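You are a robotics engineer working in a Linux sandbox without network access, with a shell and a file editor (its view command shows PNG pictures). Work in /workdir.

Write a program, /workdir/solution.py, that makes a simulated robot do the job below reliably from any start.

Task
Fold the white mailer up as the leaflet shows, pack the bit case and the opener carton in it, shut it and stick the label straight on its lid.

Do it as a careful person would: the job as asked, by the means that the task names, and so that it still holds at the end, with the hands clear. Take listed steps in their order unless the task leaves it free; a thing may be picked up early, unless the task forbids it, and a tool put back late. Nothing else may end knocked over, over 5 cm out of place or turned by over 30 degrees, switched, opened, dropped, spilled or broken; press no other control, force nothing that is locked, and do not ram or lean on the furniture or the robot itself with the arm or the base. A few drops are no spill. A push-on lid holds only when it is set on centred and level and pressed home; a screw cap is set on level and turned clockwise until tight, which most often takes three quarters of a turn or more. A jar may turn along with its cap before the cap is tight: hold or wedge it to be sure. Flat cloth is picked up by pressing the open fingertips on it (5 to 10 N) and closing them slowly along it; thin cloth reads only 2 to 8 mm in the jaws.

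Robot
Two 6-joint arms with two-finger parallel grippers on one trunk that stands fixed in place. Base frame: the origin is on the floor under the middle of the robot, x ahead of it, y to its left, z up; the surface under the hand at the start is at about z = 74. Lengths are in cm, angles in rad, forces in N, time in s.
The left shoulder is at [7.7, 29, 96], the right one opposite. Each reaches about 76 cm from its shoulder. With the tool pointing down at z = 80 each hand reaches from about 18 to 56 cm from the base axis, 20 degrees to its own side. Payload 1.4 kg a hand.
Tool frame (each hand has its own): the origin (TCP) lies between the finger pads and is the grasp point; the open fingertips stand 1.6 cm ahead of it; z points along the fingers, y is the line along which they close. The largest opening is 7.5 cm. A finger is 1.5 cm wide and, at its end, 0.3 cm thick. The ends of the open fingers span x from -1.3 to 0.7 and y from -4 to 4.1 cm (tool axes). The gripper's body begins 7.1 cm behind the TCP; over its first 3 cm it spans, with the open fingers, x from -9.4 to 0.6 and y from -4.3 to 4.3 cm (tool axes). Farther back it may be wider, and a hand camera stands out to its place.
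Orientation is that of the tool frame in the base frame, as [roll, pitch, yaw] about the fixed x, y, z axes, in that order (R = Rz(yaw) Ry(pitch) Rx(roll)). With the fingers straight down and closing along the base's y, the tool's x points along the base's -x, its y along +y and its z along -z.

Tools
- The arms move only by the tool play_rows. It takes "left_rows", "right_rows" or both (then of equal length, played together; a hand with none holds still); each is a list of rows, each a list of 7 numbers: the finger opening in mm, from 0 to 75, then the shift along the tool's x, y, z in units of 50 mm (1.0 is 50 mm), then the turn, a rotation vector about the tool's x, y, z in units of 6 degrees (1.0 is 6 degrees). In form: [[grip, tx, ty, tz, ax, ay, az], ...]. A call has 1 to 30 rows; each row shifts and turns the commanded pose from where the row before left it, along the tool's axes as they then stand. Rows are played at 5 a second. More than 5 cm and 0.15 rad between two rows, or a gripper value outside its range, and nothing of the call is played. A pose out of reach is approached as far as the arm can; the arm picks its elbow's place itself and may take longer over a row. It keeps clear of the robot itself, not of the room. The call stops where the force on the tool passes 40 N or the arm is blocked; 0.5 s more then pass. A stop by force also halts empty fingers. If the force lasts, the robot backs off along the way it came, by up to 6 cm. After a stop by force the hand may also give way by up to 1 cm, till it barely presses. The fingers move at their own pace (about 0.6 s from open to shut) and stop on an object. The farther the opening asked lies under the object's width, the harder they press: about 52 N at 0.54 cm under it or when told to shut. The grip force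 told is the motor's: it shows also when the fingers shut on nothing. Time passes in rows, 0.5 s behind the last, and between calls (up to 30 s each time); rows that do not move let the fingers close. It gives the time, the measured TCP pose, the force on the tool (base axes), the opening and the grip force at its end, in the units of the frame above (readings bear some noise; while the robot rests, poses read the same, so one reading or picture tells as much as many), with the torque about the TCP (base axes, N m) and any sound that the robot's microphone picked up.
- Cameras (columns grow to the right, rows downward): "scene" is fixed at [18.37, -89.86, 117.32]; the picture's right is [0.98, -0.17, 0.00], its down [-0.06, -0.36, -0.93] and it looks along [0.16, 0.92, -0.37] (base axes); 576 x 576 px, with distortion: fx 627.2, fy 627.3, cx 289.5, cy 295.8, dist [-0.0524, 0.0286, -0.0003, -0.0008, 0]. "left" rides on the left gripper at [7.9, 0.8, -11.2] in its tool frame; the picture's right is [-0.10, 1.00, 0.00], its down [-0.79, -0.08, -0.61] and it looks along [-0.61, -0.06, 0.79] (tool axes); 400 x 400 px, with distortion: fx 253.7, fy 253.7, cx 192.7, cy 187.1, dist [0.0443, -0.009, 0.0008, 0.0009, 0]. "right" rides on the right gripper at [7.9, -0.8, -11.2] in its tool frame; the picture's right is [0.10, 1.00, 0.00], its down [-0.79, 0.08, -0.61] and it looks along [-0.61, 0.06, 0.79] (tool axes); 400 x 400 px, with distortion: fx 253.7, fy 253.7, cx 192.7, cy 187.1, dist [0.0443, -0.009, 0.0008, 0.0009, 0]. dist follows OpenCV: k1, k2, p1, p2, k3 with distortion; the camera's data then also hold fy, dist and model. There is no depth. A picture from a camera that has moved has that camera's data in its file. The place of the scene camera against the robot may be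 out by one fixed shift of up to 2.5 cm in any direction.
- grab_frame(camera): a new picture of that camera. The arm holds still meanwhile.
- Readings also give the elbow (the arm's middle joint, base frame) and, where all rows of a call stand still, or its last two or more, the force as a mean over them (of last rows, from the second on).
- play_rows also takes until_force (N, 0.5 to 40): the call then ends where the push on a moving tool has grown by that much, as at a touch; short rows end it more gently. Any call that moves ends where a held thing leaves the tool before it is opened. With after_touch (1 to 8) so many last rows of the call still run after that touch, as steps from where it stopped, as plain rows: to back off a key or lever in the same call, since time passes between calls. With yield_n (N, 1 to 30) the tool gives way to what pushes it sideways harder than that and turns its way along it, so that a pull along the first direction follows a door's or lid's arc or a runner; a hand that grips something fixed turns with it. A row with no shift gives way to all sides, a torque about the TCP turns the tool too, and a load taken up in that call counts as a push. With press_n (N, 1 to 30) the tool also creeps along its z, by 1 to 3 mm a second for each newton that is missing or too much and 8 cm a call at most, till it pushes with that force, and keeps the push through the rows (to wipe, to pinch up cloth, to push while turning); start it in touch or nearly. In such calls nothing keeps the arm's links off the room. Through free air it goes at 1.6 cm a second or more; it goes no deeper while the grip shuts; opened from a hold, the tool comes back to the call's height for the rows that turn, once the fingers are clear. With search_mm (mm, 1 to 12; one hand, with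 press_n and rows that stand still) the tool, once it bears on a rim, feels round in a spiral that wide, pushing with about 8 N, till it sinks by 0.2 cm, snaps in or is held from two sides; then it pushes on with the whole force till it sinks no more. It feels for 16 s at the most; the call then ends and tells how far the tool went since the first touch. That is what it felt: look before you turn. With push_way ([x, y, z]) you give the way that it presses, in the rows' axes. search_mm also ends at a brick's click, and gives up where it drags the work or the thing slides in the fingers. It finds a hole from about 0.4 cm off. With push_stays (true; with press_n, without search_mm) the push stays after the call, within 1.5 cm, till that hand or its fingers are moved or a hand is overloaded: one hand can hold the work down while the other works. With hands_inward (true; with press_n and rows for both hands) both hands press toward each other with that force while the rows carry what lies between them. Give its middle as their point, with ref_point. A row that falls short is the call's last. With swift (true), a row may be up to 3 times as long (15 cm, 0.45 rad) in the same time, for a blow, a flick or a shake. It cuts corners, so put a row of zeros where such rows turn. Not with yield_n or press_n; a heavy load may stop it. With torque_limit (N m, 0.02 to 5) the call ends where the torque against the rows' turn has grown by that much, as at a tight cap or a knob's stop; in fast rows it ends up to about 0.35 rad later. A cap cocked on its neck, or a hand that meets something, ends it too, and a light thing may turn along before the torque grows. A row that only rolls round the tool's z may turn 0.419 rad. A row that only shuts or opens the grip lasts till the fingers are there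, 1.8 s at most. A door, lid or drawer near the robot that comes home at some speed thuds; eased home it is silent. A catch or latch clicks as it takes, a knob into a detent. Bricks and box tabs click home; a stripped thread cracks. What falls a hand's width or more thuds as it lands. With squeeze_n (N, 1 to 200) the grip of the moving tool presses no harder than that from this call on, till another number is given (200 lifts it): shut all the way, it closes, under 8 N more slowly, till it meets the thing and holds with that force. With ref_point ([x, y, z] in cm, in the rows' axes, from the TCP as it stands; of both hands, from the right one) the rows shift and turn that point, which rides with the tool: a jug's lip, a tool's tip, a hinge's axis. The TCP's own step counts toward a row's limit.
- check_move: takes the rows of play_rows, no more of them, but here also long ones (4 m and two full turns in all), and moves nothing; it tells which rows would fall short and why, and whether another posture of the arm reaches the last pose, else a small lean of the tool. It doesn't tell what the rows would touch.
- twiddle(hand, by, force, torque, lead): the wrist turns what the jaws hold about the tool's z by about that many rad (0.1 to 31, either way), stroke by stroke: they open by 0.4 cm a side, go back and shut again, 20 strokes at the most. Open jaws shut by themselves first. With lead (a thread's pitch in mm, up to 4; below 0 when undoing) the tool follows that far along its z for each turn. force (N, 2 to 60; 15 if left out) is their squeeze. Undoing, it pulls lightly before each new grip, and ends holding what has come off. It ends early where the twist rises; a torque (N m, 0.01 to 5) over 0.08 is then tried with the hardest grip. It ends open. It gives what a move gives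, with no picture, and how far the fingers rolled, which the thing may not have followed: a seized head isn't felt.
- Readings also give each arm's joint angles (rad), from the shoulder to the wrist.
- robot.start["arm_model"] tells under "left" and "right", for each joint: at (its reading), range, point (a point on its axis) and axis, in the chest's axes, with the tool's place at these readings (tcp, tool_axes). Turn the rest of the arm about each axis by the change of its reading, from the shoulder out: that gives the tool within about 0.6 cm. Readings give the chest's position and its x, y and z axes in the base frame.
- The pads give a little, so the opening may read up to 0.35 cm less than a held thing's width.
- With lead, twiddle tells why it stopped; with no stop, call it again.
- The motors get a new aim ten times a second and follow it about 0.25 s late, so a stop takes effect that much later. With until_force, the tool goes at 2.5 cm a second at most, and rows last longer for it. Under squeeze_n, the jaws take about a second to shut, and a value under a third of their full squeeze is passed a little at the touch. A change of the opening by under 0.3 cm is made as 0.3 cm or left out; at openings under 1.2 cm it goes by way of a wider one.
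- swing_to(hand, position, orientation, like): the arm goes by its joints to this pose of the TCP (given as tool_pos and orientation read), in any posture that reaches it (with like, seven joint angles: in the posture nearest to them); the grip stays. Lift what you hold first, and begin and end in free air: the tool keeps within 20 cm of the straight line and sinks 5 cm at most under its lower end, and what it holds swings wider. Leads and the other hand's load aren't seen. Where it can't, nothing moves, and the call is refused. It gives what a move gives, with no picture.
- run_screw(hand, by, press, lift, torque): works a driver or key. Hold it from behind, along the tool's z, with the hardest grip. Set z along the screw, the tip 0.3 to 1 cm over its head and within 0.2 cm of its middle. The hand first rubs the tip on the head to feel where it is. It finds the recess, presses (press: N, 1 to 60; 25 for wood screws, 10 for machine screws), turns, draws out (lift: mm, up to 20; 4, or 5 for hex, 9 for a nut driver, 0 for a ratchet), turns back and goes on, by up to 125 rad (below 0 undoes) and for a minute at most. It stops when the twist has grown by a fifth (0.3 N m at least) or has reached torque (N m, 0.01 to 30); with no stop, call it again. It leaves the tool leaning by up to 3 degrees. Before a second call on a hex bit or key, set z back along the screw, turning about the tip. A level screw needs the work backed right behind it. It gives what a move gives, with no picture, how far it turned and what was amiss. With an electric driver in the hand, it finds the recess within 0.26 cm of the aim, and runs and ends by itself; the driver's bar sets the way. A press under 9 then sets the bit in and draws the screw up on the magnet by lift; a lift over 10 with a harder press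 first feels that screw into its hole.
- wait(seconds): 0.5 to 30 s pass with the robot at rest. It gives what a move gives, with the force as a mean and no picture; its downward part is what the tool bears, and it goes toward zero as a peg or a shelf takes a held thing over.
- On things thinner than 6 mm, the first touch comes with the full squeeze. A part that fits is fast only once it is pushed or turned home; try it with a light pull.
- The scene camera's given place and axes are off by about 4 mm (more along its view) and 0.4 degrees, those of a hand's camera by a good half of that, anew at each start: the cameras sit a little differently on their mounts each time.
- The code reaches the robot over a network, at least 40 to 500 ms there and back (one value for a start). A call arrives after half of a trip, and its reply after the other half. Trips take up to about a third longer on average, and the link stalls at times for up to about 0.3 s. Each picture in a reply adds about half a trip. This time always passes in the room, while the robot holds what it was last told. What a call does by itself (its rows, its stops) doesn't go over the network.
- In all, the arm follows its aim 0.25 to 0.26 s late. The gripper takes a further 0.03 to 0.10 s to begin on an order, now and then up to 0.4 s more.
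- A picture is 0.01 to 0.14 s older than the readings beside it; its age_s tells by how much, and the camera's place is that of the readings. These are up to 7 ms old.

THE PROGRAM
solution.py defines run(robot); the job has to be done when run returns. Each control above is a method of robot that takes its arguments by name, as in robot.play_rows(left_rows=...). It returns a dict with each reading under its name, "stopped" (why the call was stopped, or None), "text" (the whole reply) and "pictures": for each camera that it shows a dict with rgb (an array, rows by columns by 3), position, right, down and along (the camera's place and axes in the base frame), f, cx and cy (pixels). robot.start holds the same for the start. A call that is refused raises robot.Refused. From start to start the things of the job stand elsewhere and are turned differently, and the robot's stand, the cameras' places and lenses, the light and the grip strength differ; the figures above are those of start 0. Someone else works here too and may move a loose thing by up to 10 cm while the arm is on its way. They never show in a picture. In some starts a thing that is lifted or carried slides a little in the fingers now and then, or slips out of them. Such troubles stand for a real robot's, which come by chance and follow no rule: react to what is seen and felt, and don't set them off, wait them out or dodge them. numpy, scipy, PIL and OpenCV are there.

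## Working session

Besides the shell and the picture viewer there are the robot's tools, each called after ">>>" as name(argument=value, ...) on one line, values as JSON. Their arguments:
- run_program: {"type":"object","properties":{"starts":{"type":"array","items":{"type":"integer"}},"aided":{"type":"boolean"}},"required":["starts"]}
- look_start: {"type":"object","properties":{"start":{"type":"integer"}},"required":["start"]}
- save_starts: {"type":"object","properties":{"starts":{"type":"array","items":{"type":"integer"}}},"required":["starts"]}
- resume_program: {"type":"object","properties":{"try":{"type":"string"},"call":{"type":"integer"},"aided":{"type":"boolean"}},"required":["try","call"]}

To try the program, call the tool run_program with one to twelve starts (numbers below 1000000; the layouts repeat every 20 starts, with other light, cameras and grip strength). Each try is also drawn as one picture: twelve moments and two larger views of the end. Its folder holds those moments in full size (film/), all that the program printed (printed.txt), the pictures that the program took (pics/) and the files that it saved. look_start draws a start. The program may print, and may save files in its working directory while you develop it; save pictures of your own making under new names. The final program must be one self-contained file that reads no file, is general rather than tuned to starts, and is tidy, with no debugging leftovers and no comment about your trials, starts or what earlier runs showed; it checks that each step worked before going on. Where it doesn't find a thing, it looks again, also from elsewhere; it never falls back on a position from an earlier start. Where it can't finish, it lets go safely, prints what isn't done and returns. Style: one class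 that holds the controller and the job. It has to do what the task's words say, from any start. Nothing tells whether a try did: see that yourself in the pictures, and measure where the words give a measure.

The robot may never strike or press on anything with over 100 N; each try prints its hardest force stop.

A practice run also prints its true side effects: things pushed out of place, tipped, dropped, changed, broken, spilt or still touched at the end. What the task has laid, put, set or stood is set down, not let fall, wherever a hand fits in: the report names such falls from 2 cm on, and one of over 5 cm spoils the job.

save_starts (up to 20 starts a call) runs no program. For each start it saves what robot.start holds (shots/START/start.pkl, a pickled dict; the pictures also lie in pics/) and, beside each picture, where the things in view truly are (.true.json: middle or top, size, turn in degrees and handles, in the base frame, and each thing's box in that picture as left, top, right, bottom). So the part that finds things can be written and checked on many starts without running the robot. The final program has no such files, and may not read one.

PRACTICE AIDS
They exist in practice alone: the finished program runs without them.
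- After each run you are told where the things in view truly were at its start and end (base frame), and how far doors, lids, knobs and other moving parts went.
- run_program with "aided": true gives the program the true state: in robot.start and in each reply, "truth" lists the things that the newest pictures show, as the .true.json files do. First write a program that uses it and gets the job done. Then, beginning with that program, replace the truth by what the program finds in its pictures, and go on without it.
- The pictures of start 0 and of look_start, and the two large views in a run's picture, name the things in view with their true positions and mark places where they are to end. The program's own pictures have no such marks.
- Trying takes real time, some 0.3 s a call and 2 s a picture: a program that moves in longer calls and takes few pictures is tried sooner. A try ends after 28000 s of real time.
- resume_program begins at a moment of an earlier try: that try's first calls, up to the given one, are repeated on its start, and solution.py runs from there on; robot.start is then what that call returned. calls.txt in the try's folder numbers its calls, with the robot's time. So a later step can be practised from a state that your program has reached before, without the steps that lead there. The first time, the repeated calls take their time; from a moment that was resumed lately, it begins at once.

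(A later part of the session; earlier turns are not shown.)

>>> run_program(starts=[1,8,19,2], aided=true)

```text
start 1: the program ran to its end; ended at 351 s after 239 calls; force stops 1, the hardest at 46 N; side effects: swap box front is still touched; picture: runs/103_start1/film.png
truly, at the start (base frame, cm): white mailer middle [26.0, -4.1, 74.1], turned -115.0 degrees; bit case middle [33.3, 34.1, 74.9], turned 139.0 degrees; white mailer inside top [26.4, -4.3, 74.3], turned -115.0 degrees; opener carton middle [43.6, 26.9, 74.9], turned 86.0 degrees; label middle [39.2, -40.0, 81.5], turned -74.0 degrees; white mailer left wall top middle [32.9, 10.3, 74.1], turned to 0.0 degrees (shut 90.0, open 0.0); white mailer left inner wall middle [34.4, 13.4, 74.1], turned to 0.0 degrees (shut 90.0, open 0.0); white mailer left outer wall middle [31.4, 7.2, 74.1], turned to -0.0 degrees (shut 90.0, open 0.0); white mailer left front ear middle [23.3, 9.8, 74.1], turned to -0.0 degrees (shut 90.0, open 0.0); white mailer left back ear middle [38.5, 2.5, 74.1], turned to 0.0 degrees (shut 90.0, open 0.0); white mailer right back ear middle [28.7, -18.0, 74.1], turned to 0.0 degrees (shut 90.0, open 0.0); white mailer back wall middle [33.8, -7.8, 74.1], turned to -0.0 degrees (shut 90.0, open 0.0); white mailer right lid wing middle [36.8, -20.9, 74.1], turned to 0.0 degrees (shut 90.0, open 0.0); white mailer right outer wall middle [20.7, -15.4, 74.1], turned to -0.0 degrees (shut 90.0, open 0.0); white mailer right wall top middle [19.2, -18.5, 74.1], turned to 0.0 degrees (shut 90.0, open 0.0); white mailer lid middle [41.3, -11.4, 74.1], turned to -0.0 degrees (shut 90.0, open 0.0)
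truly, at the end (base frame, cm): white mailer middle [41.4, 3.8, 74.2], turned -83.0 degrees; bit case middle [39.1, 39.1, 74.9], turned 180.0 degrees; white mailer inside top [41.8, 3.8, 74.3], turned -83.0 degrees; opener carton middle [54.8, 35.1, 74.9], turned 179.0 degrees; label middle [39.2, -40.0, 81.5], turned -74.0 degrees; white mailer left front ear middle [37.2, 12.3, 77.2], turned to 89.5 degrees (shut 90.0, open 0.0); white mailer left outer wall middle [40.2, 13.1, 77.4], turned to 89.6 degrees (shut 90.0, open 0.0); white mailer left inner wall middle [40.3, 12.4, 77.5], turned to 100.4 degrees (shut 90.0, open 0.0); white mailer left wall top middle [40.3, 12.7, 80.6], turned to 78.9 degrees (shut 90.0, open 0.0); white mailer left back ear middle [43.7, 13.1, 77.5], turned to 89.4 degrees (shut 90.0, open 0.0); white mailer front wall middle [36.0, 3.1, 77.3], turned to 89.2 degrees (shut 90.0, open 0.0); white mailer right front ear middle [36.2, -8.0, 77.1], turned to -29.8 degrees (shut 90.0, open 0.0); white mailer right outer wall middle [42.9, -8.6, 74.2], turned to 0.2 degrees (shut 90.0, open 0.0); white mailer back wall middle [47.1, 4.5, 77.3], turned to 82.9 degrees (shut 90.0, open 0.0); white mailer right wall top middle [43.4, -12.1, 74.2], turned to 0.2 degrees (shut 90.0, open 0.0); white mailer left lid wing middle [48.7, 15.2, 85.1], turned to 10.7 degrees (shut 90.0, open 0.0)
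truly, parts that move: white mailer left wall top turns from 90 (shut) to 0 (open) degrees: 0 at the start, 0 to 80.1 on the way, 78.9 at the end; white mailer left inner wall turns from 90 (shut) to 0 (open) degrees: 0 at the start, 0 to 118.3 on the way, 100.4 at the end; white mailer left outer wall turns from 90 (shut) to 0 (open) degrees: -0 at the start, -0 to 90.4 on the way, 89.6 at the end; white mailer left front ear turns from 90 (shut) to 0 (open) degrees: -0 at the start, -70.1 to 144.4 on the way, 89.5 at the end; white mailer left back ear turns from 90 (shut) to 0 (open) degrees: 0 at the start, -77.8 to 144.2 on the way, 89.4 at the end; white mailer right back ear turns from 90 (shut) to 0 (open) degrees: 0 at the start, -77.8 to 0 on the way, -41.4 at the end; white mailer back wall turns from 90 (shut) to 0 (open) degrees: -0 at the start, -0 to 162.4 on the way, 82.9 at the end; white mailer right lid wing turns from 90 (shut) to 0 (open) degrees: 0 at the start, 0 to 0 on the way, 0 at the end
FAILED left a move was stopped (stopped in row 2 (left hand): the force on the tool passed its limit at 46 N (the readings are from after the stop); the commanded pose is now the measured one)

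start 8: the program ran to its end; ended at 284 s after 150 calls; force stops 0; side effects: swap box lid is still touched; swap box left dust is still touched; picture: runs/103_start8/film.png
truly, at the start (base frame, cm): white mailer middle [32.5, -19.2, 74.1], turned -97.0 degrees; bit case middle [27.9, 25.7, 74.9], turned 101.0 degrees; white mailer inside top [32.9, -19.3, 74.3], turned -97.0 degrees; opener carton middle [44.0, 16.5, 74.9], turned -174.0 degrees; label middle [36.6, -44.3, 81.5], turned -97.0 degrees; white mailer left front ear middle [25.5, -6.9, 74.1], turned to -0.0 degrees (shut 90.0, open 0.0); white mailer left inner wall middle [34.8, 0.0, 74.1], turned to 0.0 degrees (shut 90.0, open 0.0); white mailer left wall top middle [34.4, -3.4, 74.1], turned to 0.0 degrees (shut 90.0, open 0.0); white mailer left outer wall middle [34.0, -6.8, 74.1], turned to -0.0 degrees (shut 90.0, open 0.0); white mailer left back ear middle [42.2, -8.9, 74.1], turned to 0.0 degrees (shut 90.0, open 0.0); white mailer front wall middle [24.1, -18.2, 74.1], turned to 0.0 degrees (shut 90.0, open 0.0); white mailer right front ear middle [22.8, -29.5, 74.1], turned to -0.0 degrees (shut 90.0, open 0.0); white mailer back wall middle [41.0, -20.2, 74.1], turned to -0.0 degrees (shut 90.0, open 0.0); white mailer right outer wall middle [31.0, -31.6, 74.1], turned to -0.0 degrees (shut 90.0, open 0.0); white mailer right wall top middle [30.6, -35.1, 74.1], turned to 0.0 degrees (shut 90.0, open 0.0); white mailer right back ear middle [39.5, -31.5, 74.1], turned to 0.0 degrees (shut 90.0, open 0.0)
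truly, at the end (base frame, cm): white mailer middle [38.0, 3.9, 74.7], turned -82.0 degrees; bit case middle [40.8, 34.9, 74.9], turned 179.0 degrees; white mailer inside top [38.4, 3.9, 74.9], turned -82.0 degrees; opener carton middle [40.4, 43.7, 74.9], turned -180.0 degrees; label middle [36.6, -44.3, 81.5], turned -97.0 degrees; white mailer left lid wing middle [42.8, 15.2, 86.2], turned to 4.7 degrees (shut 90.0, open 0.0); white mailer right front ear middle [31.3, -8.6, 74.3], turned to 0.3 degrees (shut 90.0, open 0.0); white mailer front wall middle [29.6, 2.7, 74.3], turned to 0.2 degrees (shut 90.0, open 0.0); white mailer lid middle [44.5, 4.8, 86.1], turned to -25.7 degrees (shut 90.0, open 0.0); white mailer tuck flap middle [47.2, 5.2, 93.7], turned to -0.9 degrees (shut 90.0, open 0.0); white mailer left back ear middle [43.1, 15.5, 78.1], turned to -42.1 degrees (shut 90.0, open 0.0); white mailer right outer wall middle [39.8, -8.5, 74.7], turned to 0.2 degrees (shut 90.0, open 0.0); white mailer back wall middle [43.0, 4.6, 78.1], turned to 93.2 degrees (shut 90.0, open 0.0); white mailer right wall top middle [40.3, -11.9, 74.7], turned to 0.0 degrees (shut 90.0, open 0.0); white mailer left outer wall middle [36.2, 16.3, 74.7], turned to 0.3 degrees (shut 90.0, open 0.0); white mailer right back ear middle [46.1, -5.8, 78.1], turned to -42.1 degrees (shut 90.0, open 0.0)
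truly, parts that move: white mailer left front ear turns from 90 (shut) to 0 (open) degrees: -0 at the start, -0 to 2.2 on the way, 1.2 at the end; white mailer left inner wall turns from 90 (shut) to 0 (open) degrees: 0 at the start, 0 to 0.1 on the way, 0.1 at the end; white mailer left wall top turns from 90 (shut) to 0 (open) degrees: 0 at the start, -0.2 to 0.1 on the way, 0.1 at the end; white mailer left outer wall turns from 90 (shut) to 0 (open) degrees: -0 at the start, -0 to 2.4 on the way, 0.3 at the end; white mailer left back ear turns from 90 (shut) to 0 (open) degrees: 0 at the start, -77.6 to 0.1 on the way, -42.1 at the end; white mailer front wall turns from 90 (shut) to 0 (open) degrees: 0 at the start, 0 to 0.2 on the way, 0.2 at the end; white mailer right front ear turns from 90 (shut) to 0 (open) degrees: -0 at the start, -0 to 0.3 on the way, 0.3 at the end; white mailer back wall turns from 90 (shut) to 0 (open) degrees: -0 at the start, -0 to 162.5 on the way, 93.2 at the end
FAILED front the right hand missed the front wall

start 19: the program ran to its end; ended at 665 s after 384 calls; force stops 0; side effects: none; picture: runs/103_start19/film.png
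truly, at the start (base frame, cm): white mailer middle [40.9, -11.5, 74.1], turned -59.0 degrees; bit case middle [45.6, 32.1, 74.9], turned 14.0 degrees; white mailer inside top [41.2, -11.3, 74.3], turned -59.0 degrees; opener carton middle [52.5, 23.3, 74.9], turned -169.0 degrees; label middle [50.0, -42.5, 81.5], turned -65.0 degrees; white mailer left inner wall middle [30.8, 5.1, 74.1], turned to 0.0 degrees (shut 90.0, open 0.0); white mailer left wall top middle [32.6, 2.2, 74.1], turned to 0.0 degrees (shut 90.0, open 0.0); white mailer left outer wall middle [34.4, -0.8, 74.1], turned to -0.0 degrees (shut 90.0, open 0.0); white mailer front wall middle [33.6, -15.9, 74.1], turned to 0.0 degrees (shut 90.0, open 0.0); white mailer left back ear middle [42.2, 2.6, 74.1], turned to 0.0 degrees (shut 90.0, open 0.0); white mailer left front ear middle [27.8, -6.1, 74.1], turned to -0.0 degrees (shut 90.0, open 0.0); white mailer left lid wing middle [49.9, 6.3, 74.1], turned to 0.0 degrees (shut 90.0, open 0.0); white mailer right front ear middle [39.6, -25.6, 74.1], turned to -0.0 degrees (shut 90.0, open 0.0); white mailer right outer wall middle [47.4, -22.2, 74.1], turned to -0.0 degrees (shut 90.0, open 0.0); white mailer back wall middle [48.2, -7.0, 74.1], turned to -0.0 degrees (shut 90.0, open 0.0); white mailer right wall top middle [49.2, -25.1, 74.1], turned to 0.0 degrees (shut 90.0, open 0.0)
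truly, at the end (base frame, cm): white mailer middle [30.8, 6.6, 74.1], turned -69.0 degrees; white mailer inside top [31.2, 6.8, 74.3], turned -69.0 degrees; label middle [32.6, 5.4, 83.8], turned -68.0 degrees; white mailer right wall top middle [34.1, -1.8, 80.5], turned to 81.6 degrees (shut 90.0, open 0.0); white mailer right lid wing middle [33.5, -1.1, 81.8], turned to 92.1 degrees (shut 90.0, open 0.0); white mailer left wall top middle [27.5, 15.0, 80.5], turned to 79.1 degrees (shut 90.0, open 0.0); white mailer left lid wing middle [27.6, 13.9, 81.8], turned to 97.5 degrees (shut 90.0, open 0.0); white mailer right outer wall middle [34.2, -2.1, 77.3], turned to 89.6 degrees (shut 90.0, open 0.0); white mailer right inner wall middle [34.0, -1.4, 77.5], turned to 97.7 degrees (shut 90.0, open 0.0); white mailer left outer wall middle [27.4, 15.3, 77.3], turned to 89.7 degrees (shut 90.0, open 0.0); white mailer left inner wall middle [27.7, 14.7, 77.5], turned to 100.2 degrees (shut 90.0, open 0.0); white mailer lid middle [31.8, 7.0, 83.6], turned to 51.6 degrees (shut 90.0, open 0.0); white mailer tuck flap middle [25.4, 4.5, 86.2], turned to 48.4 degrees (shut 90.0, open 0.0); white mailer front wall middle [25.7, 4.6, 77.3], turned to 87.6 degrees (shut 90.0, open 0.0); label feeder middle [53.9, -40.7, 77.7], turned -65.0 degrees; white mailer leaflet middle [81.5, -5.4, 87.3], turned -100.0 degrees
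truly, parts that move: white mailer left inner wall turns from 90 (shut) to 0 (open) degrees: 0 at the start, 0 to 118.4 on the way, 100.2 at the end; white mailer left wall top turns from 90 (shut) to 0 (open) degrees: 0 at the start, 0 to 82.7 on the way, 79.1 at the end; white mailer left outer wall turns from 90 (shut) to 0 (open) degrees: -0 at the start, -0 to 90.4 on the way, 89.7 at the end; white mailer front wall turns from 90 (shut) to 0 (open) degrees: 0 at the start, 0 to 158.8 on the way, 87.6 at the end; white mailer left back ear turns from 90 (shut) to 0 (open) degrees: 0 at the start, -78.4 to 146.2 on the way, 89.5 at the end; white mailer left front ear turns from 90 (shut) to 0 (open) degrees: -0 at the start, -70.9 to 142.3 on the way, 89.5 at the end; white mailer left lid wing turns from 90 (shut) to 0 (open) degrees: 0 at the start, 0 to 166.2 on the way, 97.5 at the end; white mailer right front ear turns from 90 (shut) to 0 (open) degrees: -0 at the start, -70.9 to 145.3 on the way, 89.5 at the end

start 2: the program ran to its end; ended at 46 s after 37 calls; force stops 0; side effects: swap bits is still touched; bit case was let fall 3 cm into its place; picture: runs/103_start2/film.png
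truly, at the start (base frame, cm): white mailer middle [30.3, -7.4, 74.1], turned -85.0 degrees; bit case middle [33.4, 30.1, 74.9], turned -5.0 degrees; white mailer inside top [30.7, -7.3, 74.3], turned -85.0 degrees; opener carton middle [50.4, 23.3, 74.9], turned 141.0 degrees; label middle [44.4, -43.2, 81.5], turned -68.0 degrees; white mailer left wall top middle [29.0, 8.5, 74.1], turned to 0.0 degrees (shut 90.0, open 0.0); white mailer left outer wall middle [29.3, 5.1, 74.1], turned to -0.0 degrees (shut 90.0, open 0.0); white mailer left inner wall middle [28.7, 12.0, 74.1], turned to 0.0 degrees (shut 90.0, open 0.0); white mailer left back ear middle [37.8, 4.7, 74.1], turned to 0.0 degrees (shut 90.0, open 0.0); white mailer right outer wall middle [31.4, -19.8, 74.1], turned to -0.0 degrees (shut 90.0, open 0.0); white mailer front wall middle [21.9, -8.1, 74.1], turned to 0.0 degrees (shut 90.0, open 0.0); white mailer back wall middle [38.9, -6.7, 74.1], turned to -0.0 degrees (shut 90.0, open 0.0); white mailer right front ear middle [22.9, -19.4, 74.1], turned to -0.0 degrees (shut 90.0, open 0.0); white mailer right back ear middle [39.7, -18.0, 74.1], turned to 0.0 degrees (shut 90.0, open 0.0); white mailer right wall top middle [31.7, -23.3, 74.1], turned to 0.0 degrees (shut 90.0, open 0.0); white mailer left front ear middle [21.0, 3.2, 74.1], turned to -0.0 degrees (shut 90.0, open 0.0)
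truly, at the end (base frame, cm): white mailer middle [30.3, -7.4, 74.1], turned -85.0 degrees; bit case middle [40.8, 34.8, 74.9], turned -5.0 degrees; white mailer inside top [30.7, -7.3, 74.3], turned -85.0 degrees; opener carton middle [50.4, 23.3, 74.9], turned 141.0 degrees; label middle [44.4, -43.2, 81.5], turned -68.0 degrees; white mailer right back ear middle [39.7, -18.0, 74.1], turned to 0.0 degrees (shut 90.0, open 0.0); white mailer right inner wall middle [32.0, -26.7, 74.1], turned to 0.0 degrees (shut 90.0, open 0.0); white mailer right wall top middle [31.7, -23.3, 74.1], turned to 0.0 degrees (shut 90.0, open 0.0); white mailer right lid wing middle [48.1, -16.4, 74.1], turned to 0.0 degrees (shut 90.0, open 0.0); white mailer right outer wall middle [31.4, -19.8, 74.1], turned to -0.0 degrees (shut 90.0, open 0.0); label feeder middle [48.4, -41.6, 77.7], turned -68.0 degrees; white mailer back wall middle [38.9, -6.7, 74.1], turned to -0.0 degrees (shut 90.0, open 0.0); white mailer right front ear middle [22.9, -19.4, 74.1], turned to -0.0 degrees (shut 90.0, open 0.0); white mailer lid middle [47.2, -6.0, 74.1], turned to -0.0 degrees (shut 90.0, open 0.0); white mailer left inner wall middle [28.7, 12.0, 74.1], turned to 0.0 degrees (shut 90.0, open 0.0); white mailer tuck flap middle [55.2, -5.3, 74.1], turned to -0.0 degrees (shut 90.0, open 0.0)
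truly, parts that move: white mailer left wall top turns from 90 (shut) to 0 (open) degrees: 0 at the start, 0 to 0 on the way, 0 at the end; white mailer left outer wall turns from 90 (shut) to 0 (open) degrees: -0 at the start, -0 to -0 on the way, -0 at the end; white mailer left inner wall turns from 90 (shut) to 0 (open) degrees: 0 at the start, 0 to 0 on the way, 0 at the end; white mailer left back ear turns from 90 (shut) to 0 (open) degrees: 0 at the start, 0 to 0 on the way, 0 at the end; white mailer right outer wall turns from 90 (shut) to 0 (open) degrees: -0 at the start, -0 to -0 on the way, -0 at the end; white mailer front wall turns from 90 (shut) to 0 (open) degrees: 0 at the start, 0 to 0 on the way, 0 at the end; white mailer back wall turns from 90 (shut) to 0 (open) degrees: -0 at the start, -0 to -0 on the way, -0 at the end; white mailer right front ear turns from 90 (shut) to 0 (open) degrees: -0 at the start, -0 to -0 on the way, -0 at the end
FAILED clear the bit case slipped from the fingers
```

```bash
cd /workdir && cat build.sh lg.sh && wc -l src/*.py dev/dbg.py && cat src/1_geometry.py
```

```text
#!/bin/bash
cd /workdir; cat src/[0-9]_*.py > dev/job.py
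#!/bin/bash
# lg.sh RUN START FROM [TO]
sed -n "/^== $3 /,/^== ${4:-zzz} /p" /workdir/runs/$1_start$2/log.txt | grep -v '^misfits\|^$' | sed 's/ LOOK look:[0-9]*/ LOOK/; s/\. / /g; s/\.\]/]/g; s/-0 /0 /g; s/-0\]/0]/g' | cut -c1-${W:-210}
  351 src/1_geometry.py
  329 src/2_vision.py
  305 src/3_control.py
  488 src/4_steps.py
  120 dev/dbg.py
 1593 total
"""Fold a roll-end mailer, pack it, shut it and label it, with two arms.

Lengths are in cm and angles in degrees; joint angles and rotation vectors are in rad.
A frame is (x, y, yaw) on the table top. The box frame lies under the middle of the mailer's floor,
with X towards the lid and Y to the left.
A way is a fingertip pose: (position, tool axes) or (position, tool axes, force to exert).
"""
import itertools

import cv2
import numpy as np
from scipy.ndimage import map_coordinates
from scipy.optimize import least_squares
from scipy.spatial.transform import Rotation

LEFT, RIGHT = HANDS = ('left', 'right')
SIDE = {LEFT: 1, RIGHT: -1}
OTHER = {LEFT: RIGHT, RIGHT: LEFT}
TABLE = 74.0
ORIGIN = np.zeros(3)
EX, EY, EZ = np.eye(3)


# ---------------------------------------------------------------- rotations and frames

def vec(*values):
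    return np.array(values, float)


def sin(angle):
    return np.sin(np.radians(angle))


def cos(angle):
    return np.cos(np.radians(angle))


def rotation(vector):
    return cv2.Rodrigues(np.array(vector, float))[0]


def rotation_vector(matrix):
    return Rotation.from_matrix(matrix).as_rotvec()


def rot_x(angle):
    return rotation(EX * np.radians(angle))


def rot_y(angle):
    return rotation(EY * np.radians(angle))


def rot_z(angle):
    return rotation(EZ * np.radians(angle))


def wrap(angle, period=360):
    return (angle + period / 2) % period - period / 2


def to_base(frame, points):
    return np.asarray(points, float) @ rot_z(frame[2]).T + (frame[0], frame[1], TABLE)


def to_frame(frame, points):
    return (np.asarray(points, float) - (frame[0], frame[1], TABLE)) @ rot_z(frame[2])


def way_to_base(frame, way):
    turn = rot_z(frame[2])
    return to_base(frame, way[0]), turn @ way[1], turn @ (way[2] if len(way) > 2 else ORIGIN)


def blend(a, b, part):
    """The pose, with its force if it has one, that lies the given part of the way from a to b."""
    axes = a[1] @ rotation(part * rotation_vector(a[1].T @ b[1]))
    return (a[0] + part * (b[0] - a[0]), axes, *(f + part * (g - f) for f, g in zip(a[2:], b[2:])))


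def gap(a, b):
    """Distance and turn (rad) between two poses."""
    return np.linalg.norm(b[0] - a[0]), np.linalg.norm(rotation_vector(a[1].T @ b[1]))


# ---------------------------------------------------------------- the arms

DOWN = np.diag([-1.0, 1.0, -1.0])
TIP = vec(0, 0, 1.6)
WRIST_TO_TCP = vec(4.405, 0, 16.63)
JOINT_RANGE = np.array([[-2.583, 3.019], [-1.536, 2.059], [0.035, 3.054],
                        [-1.536, 1.536], [0.035, 3.107], [-2.059, 2.059]])
JOINT_STIFFNESS = vec(200, 300, 250, 30, 15, 15)    # N m / rad
LINK_MASS = vec(1.4, 1.0, 0.45, 0.4, 0.6)           # kg
JOINT_SAG = vec(0, 0.0007, 0.0006, 0.009, 0.014, 0.002)     # rad / N m, unseen by the motors
# The shift by which an arm makes up for the zero errors of its three wrist joints: fixed part, then per rad.
WRIST_TRIM = np.array([[0.5, 23, -4.6, -0.6], [-0.4, 0.6, -13.2, 4], [0.1, -3.4, 1.1, 0.6]])
# Spread of an arm's errors: joint zeros, camera shift and turn, sag per N m, base shift and turn.
ERROR_SPREAD = np.r_[np.radians([0.5, 0.5, 0.5, 3.5, 2, 2.5]), [0.2] * 3, [0.003] * 3,
                     [0.0005] * 3, [0.004] * 3, [0.35] * 3, [0.006] * 3]


def shoulder(hand):
    return vec(6, 30 * SIDE[hand], 96)


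def forward(hand, q):
    """TCP, tool axes, and a point and the direction of each joint's axis."""
    side = SIDE[hand]
    swing = rotation(-side * q[0] * EZ)
    upper = swing @ rotation(q[1] * EY)
    lower = swing @ rotation((q[1] + q[2] - np.pi / 2) * EY)
    link = swing @ rotation((q[1] + q[2] + q[3] - np.pi) * EY)
    wrist = link @ rotation(side * (q[4] - np.pi / 2) * EX)
    axes = wrist @ rotation(side * q[5] * EZ) @ DOWN
    points = np.cumsum([shoulder(hand), 2 * swing[:, 0], 26.4 * upper[:, 2], lower @ (24.5, 0, 6),
                        -7.4 * link[:, 2], ORIGIN], axis=0)
    directions = np.array([-side * EZ, *[swing[:, 1]] * 3, side * link[:, 0], side * wrist[:, 2]])
    return points[5] + axes @ WRIST_TO_TCP, axes, points, directions


def inverse(hand, tcp, axes):
    """Joint angles for a pose, and how far they stay from the nearest limit (negative: out of reach)."""
    side = SIDE[hand]
    wrist = tcp - axes @ WRIST_TO_TCP - shoulder(hand)
    swing = np.arctan2(wrist[1], wrist[0])
    m = rotation(-swing * EZ) @ axes @ DOWN
    pitch = np.arctan2(m[0, 2], m[2, 2])
    out = np.hypot(wrist[0], wrist[1]) - 2 + 7.4 * np.sin(pitch)
    up = wrist[2] + 7.4 * np.cos(pitch)
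    upper, lower = 26.4, np.hypot(24.5, 6)
    stretch = (out ** 2 + up ** 2 - upper ** 2 - lower ** 2) / (2 * upper * lower)
    bend = np.arccos(np.clip(stretch, -1, 1))
    lift = np.arctan2(out, up) - np.arctan2(lower * np.sin(bend), upper + lower * np.cos(bend))
    elbow = bend - np.arctan2(24.5, 6) + np.pi / 2
    q = vec(-side * swing, lift, elbow, pitch - lift - elbow + np.pi,
            np.pi / 2 - side * np.arcsin(np.clip(m[1, 2], -1, 1)), side * np.arctan2(m[1, 0], m[1, 1]))
    slack = min((q - JOINT_RANGE[:, 0]).min(), (JOINT_RANGE[:, 1] - q).min(), bend - 0.25 - max(stretch - 1, 0))
    return q, slack


def trunk_gap(tcp, axes):
    """How far the hand's camera and wrist stay from the robot's own foot."""
    points = tcp + np.array([(7.9, 0, -11.2), (-4.4, 0, -16.6), (-4.4, 0, -21)]) @ axes.T
    return np.maximum(points[:, 0] - 16, points[:, 2] - 86.5).min() - 3


def gravity_torques(hand, q):
    _, axes, points, directions = forward(hand, q)
    centres = np.vstack([(points[1:4] + points[2:5]) / 2, points[4] + [axes @ (0, 0, 2), axes @ (0.5, 0, 9)]])
    levers = np.cross(centres[None] - points[:, None], -0.0981 * EZ)
    carried = np.arange(1, 6)[None] >= np.arange(6)[:, None]
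    return (np.einsum('jlk,jk->jl', levers, directions) * carried) @ LINK_MASS


def true_pose(hand, q, torques, errors):
    """Where the TCP really is at these joint readings."""
    tcp, axes, points, _ = forward(hand, q + errors[:6] + (JOINT_SAG + errors[12:18]) * torques)
    trim = WRIST_TRIM @ np.r_[1, errors[3:6]] * (1, SIDE[hand], 1)
    stretch = (points[3] - points[1]) / 51.7
    tcp = tcp - stretch * 0.027 * trim[0] ** 2 / max(1 - stretch @ stretch, 0.05)    # the trim fails at full reach
    pivot, lean = vec(35, 0, TABLE), rotation(errors[21:24] + (0.0065 * SIDE[hand], -0.017, 0))
    return lean @ (tcp - pivot) + pivot + trim + errors[18:21], lean @ axes


# ---------------------------------------------------------------- the mailer

CARD = 0.26
FLOOR_X, WALL, LID = 5.4, 6.32, 10.43
LID_TOP = WALL + CARD / 2
SIZES = {'bit case': vec(10, 4.8, 1.9), 'opener carton': vec(12.8, 4.2, 1.8), 'label': vec(8, 5.8, 0)}
LABEL_HEIGHT = 7.5


def mailer_panels():
    """For each panel of the flat blank: its parent, a point and the direction of its crease, its outline."""
    def whole(half):
        return np.array(half + [(x, -y) for x, y in half[::-1]])

    panels = {
        'floor': (None, None, None, whole([(-5.4, 9.33), (5.4, 9.33)])),
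        'front': ('floor', vec(-5.4, 0, 0), EY, whole([(-11.6, 9), (-5.4, 9)])),
        'back': ('floor', vec(5.4, 0, 0), -EY, whole([(5.4, 9), (11.72, 9)])),
        'lid': ('back', vec(11.72, 0, 0), -EY, whole([(11.72, 8.15), (22.15, 8.15)])),
        'tuck': ('lid', vec(22.15, 0, 0), -EY,
                 whole([(22.15, 7.75), (25.6, 7.75), (26.7, 7.45), (27.55, 6.6), (27.85, 5.5)]))}
    flaps = {
        'front ear': ('front', [(-11.45, 9), (-11.35, 11.3), (-9.95, 13.75), (-6.1, 13.75), (-5.75, 13.4),
                                (-5.75, 9)]),
        'back ear': ('back', [(5.75, 9), (5.75, 13.4), (6.1, 13.75), (9.95, 13.75), (11.4, 11.4), (11.55, 9)]),
        'wing': ('lid', [(12.05, 8.15), (12.05, 9), (12.35, 9.9), (13.1, 11), (14.4, 12.2), (16.5, 13.5),
                         (19.6, 13.5), (21.55, 8.15)]),
        'outer': ('floor', [(-5.55, 9.33), (-5.55, 15.65), (5.55, 15.65), (5.55, 9.33)]),
        'top': ('{} outer', [(-5.2, 15.65), (-5.2, 16.32), (5.2, 16.32), (5.2, 15.65)]),
        'inner': ('{} top', [(-5.2, 16.32), (-4.85, 22.25), (4.85, 22.25), (5.2, 16.32)])}
    for hand, side in SIDE.items():
        for name, (parent, outline) in flaps.items():
            panels[f'{hand} {name}'] = (parent.format(hand), vec(0, side * outline[0][1], 0), side * EX,
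                                        np.array(outline)[::side] * (1, side))
    return panels


PANELS = mailer_panels()


def panel_poses(folds):
    """For each panel, the turn and shift that take it from the flat blank to the given folds."""
    poses = {'floor': (np.eye(3), ORIGIN)}
    for name, (parent, point, direction, _) in PANELS.items():
        if parent:
            turn, shift = poses[parent]
            fold, crease = rotation(direction * np.radians(folds.get(name, 0))), point + EZ * CARD / 2
            poses[name] = turn @ fold, turn @ (crease - fold @ crease) + shift
    return poses


# ---------------------------------------------------------------- ways round the mailer

def tool(yaw=0, pitch=0, roll=0):
    """Fingers down, then rolled towards +y, pitched towards +x and turned about the vertical."""
    return rot_z(yaw) @ rot_y(-pitch) @ rot_x(roll) @ DOWN


def sided(hand, point, yaw=0, pitch=0, roll=0):
    """A way that is given for the left hand, mirrored if it is for the right."""
    side = SIDE[hand]
    return vec(*point) * (1, side, 1), tool(side * yaw, pitch, side * roll)


def shifted(way, x=0, y=0, z=0):
    return (way[0] + vec(x, y, z), *way[1:])


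def pushing(way, force):
    return way[0], way[1], -force * EZ


def by_finger(way, finger, grip):
    """The way that puts the inner face of one finger (+1 or -1 along the tool's y) at this way's point."""
    return (way[0] - way[1][:, 1] * finger * grip / 20, *way[1:])


def slope(angle):
    """Direction that rises from +X by this angle; slope(angle + 90) is a panel's inside."""
    return vec(cos(angle), 0, sin(angle))


def lid_crease(back):
    return vec(FLOOR_X, 0, CARD / 2) + WALL * slope(back)


def lid_lift(angle, grip=75):
    """The left hand's lower finger under the lid, which rises in line with the back wall."""
    radius, y, pitch, tilt = (np.interp(angle, [0, 15, 30, 45, 60, 75], values) for values in (
        [11.6, 11.5, 11.5, 11.8, 12.3, 12.5], [10.3, 9, 8, 7, 6.6, 6.5],
        [112, 105, 92, 78, 60, 45], [-22, -18, -14, -10, -4, 0]))
    point = vec(FLOOR_X, y, CARD / 2) + radius * slope(angle)
    return by_finger((point, rot_y(90 - angle) @ tool(-90, pitch) @ rot_x(tilt)), 1, grip)


def lid_pinch(back, lid, force=0):
    """The left hand's pinch on the lid; both angles are taken from the table."""
    return pushing((lid_crease(back) + 6.2 * slope(lid) + 6.5 * EY, rot_y(90 - lid) @ tool(-90, 45)), force)


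def back_push(angle, force=0, off=0.5):
    """The right fingertips on the outside of the back wall."""
    point = vec(FLOOR_X, -2.5, CARD / 2) + 5.2 * slope(angle) - off * slope(angle + 90)
    return point, tool(90, 22, 12), force * vec(-0.25, 0, -0.97)


def front_push(angle, force=0, radius=5.0):
    """The right fingertips on the outside of the front wall."""
    point = vec(-FLOOR_X, -5.5, CARD / 2) + radius * slope(180 - angle) + 0.5 * slope(270 - angle)
    axes = tool(90, np.interp(angle, [25, 110], [25, 32]), np.interp(angle, [25, 80, 150], [-36, -20, -10]))
    return point, axes, force * vec(0.28, 0, -0.96)


def front_pinch(angle, force=0, radius=3.2, pitch=35, y=-4.5):
    """The right hand's pinch on the front wall."""
    point = vec(-FLOOR_X, y, CARD / 2) + radius * slope(180 - angle)
    return pushing((point, rot_y(angle - 90) @ tool(90, pitch)), force)


def side_pinch(hand, z=3.0, force=0, y=9.0, roll=0):
    """A pinch from above on the hand's own double side wall."""
    return pushing((vec(-1, SIDE[hand] * y, z), rot_x(SIDE[hand] * roll) @ tool(0, 33)), force)


def ear_point(hand, wall, angle, upright):
    """A point just outside the end of an ear of the 'front' or 'back' wall."""
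    ear = f'{hand} {wall} ear'
    turn, shift = panel_poses({wall: upright, ear: angle})[ear]
    return turn @ (7.4 if wall == 'back' else -7.4, SIDE[hand] * 12.6, -0.6) + shift


def flap_push(hand, y, z, pitch, roll, grip=0, x=-1.5):
    """The finger nearer to the box under or against the long side flap."""
    return by_finger(sided(hand, (x, y + 0.3, z), 0, pitch, roll), -SIDE[hand], grip)


def astride(hand, inner, outer):
    """The way and the grip that put the fingertips at these (y, z) on both sides of a side wall."""
    span, middle = np.subtract(outer, inner), np.add(inner, outer) / 2
    roll = np.degrees(np.arctan2(span[1], span[0]))
    return side_pinch(hand, middle[1], y=middle[0], roll=roll), 10 * np.hypot(*span)


def tuck_pinch(back, lid, tuck, radius=2.2, y=-3.5):
    """The right hand's pinch on the tuck flap."""
    point = lid_crease(back) + LID * slope(lid) + radius * slope(lid + tuck) + y * EY
    return point, rot_y(90 - lid - tuck) @ tool(90, 46)


def wing_pinch(hand, back, lid, wing, depth=1.8, aside=0, along=5.3):
    """A pinch on the hand's own lid wing."""
    side = SIDE[hand]
    point = lid_crease(back) + along * slope(lid) + depth * sin(wing) * slope(lid + 90)
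    point[1] = side * (8.15 + aside + depth * cos(wing))
    return point, rot_y(-lid) @ rot_x(side * (wing - 90)) @ tool(0, -3)


def wing_clamp(hand, back, lid, y, over, grip=None):
    """The way and the grip with one finger behind the lid and one on its wing, `over` above the lid."""
    side, skew = SIDE[hand], np.interp(lid, [80, 115], [12, 0])
    if grip is None:
        grip = 10 * ((8.15 - y) * sin(skew) + (over + 0.2) * cos(skew))
    finger = lid_crease(back) + 4.8 * slope(lid) + over * slope(lid + 90) + side * y * EY
    across = cos(skew) * slope(lid + 90) - side * sin(skew) * EY
    return (finger - grip / 20 * across, rot_y(90 - lid) @ rot_z(side * skew) @ tool(-90 * side, 73)), grip


def lid_push(back, lid, force=0, off=0.6):
    """The left fingertips on the outside of the lid."""
    point = lid_crease(back) + 8 * slope(lid) - off * slope(lid + 90) + 1.2 * EY
    return pushing((point, tool(-90, 45)), force)


def tuck_push(back, lid, tuck, radius=3.8):
    """The right fingertips on the outside of the tuck flap."""
    angle = lid + tuck
    off = np.interp(angle, [180, 250], [0.6, 0.45])
    point = lid_crease(back) + LID * slope(lid) + radius * slope(angle) - off * slope(angle + 90) - 1.2 * EY
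    return point, rot_y(-np.interp(angle, [190, 240], [0, 15])) @ tool(90, 45)


def label_axes(droop, skew):
    """Fingers along +X, closing up and down, then turned by skew and pointed down by droop."""
    return rot_y(droop) @ rot_z(skew) @ np.array([EY, EZ, EX]).T
```

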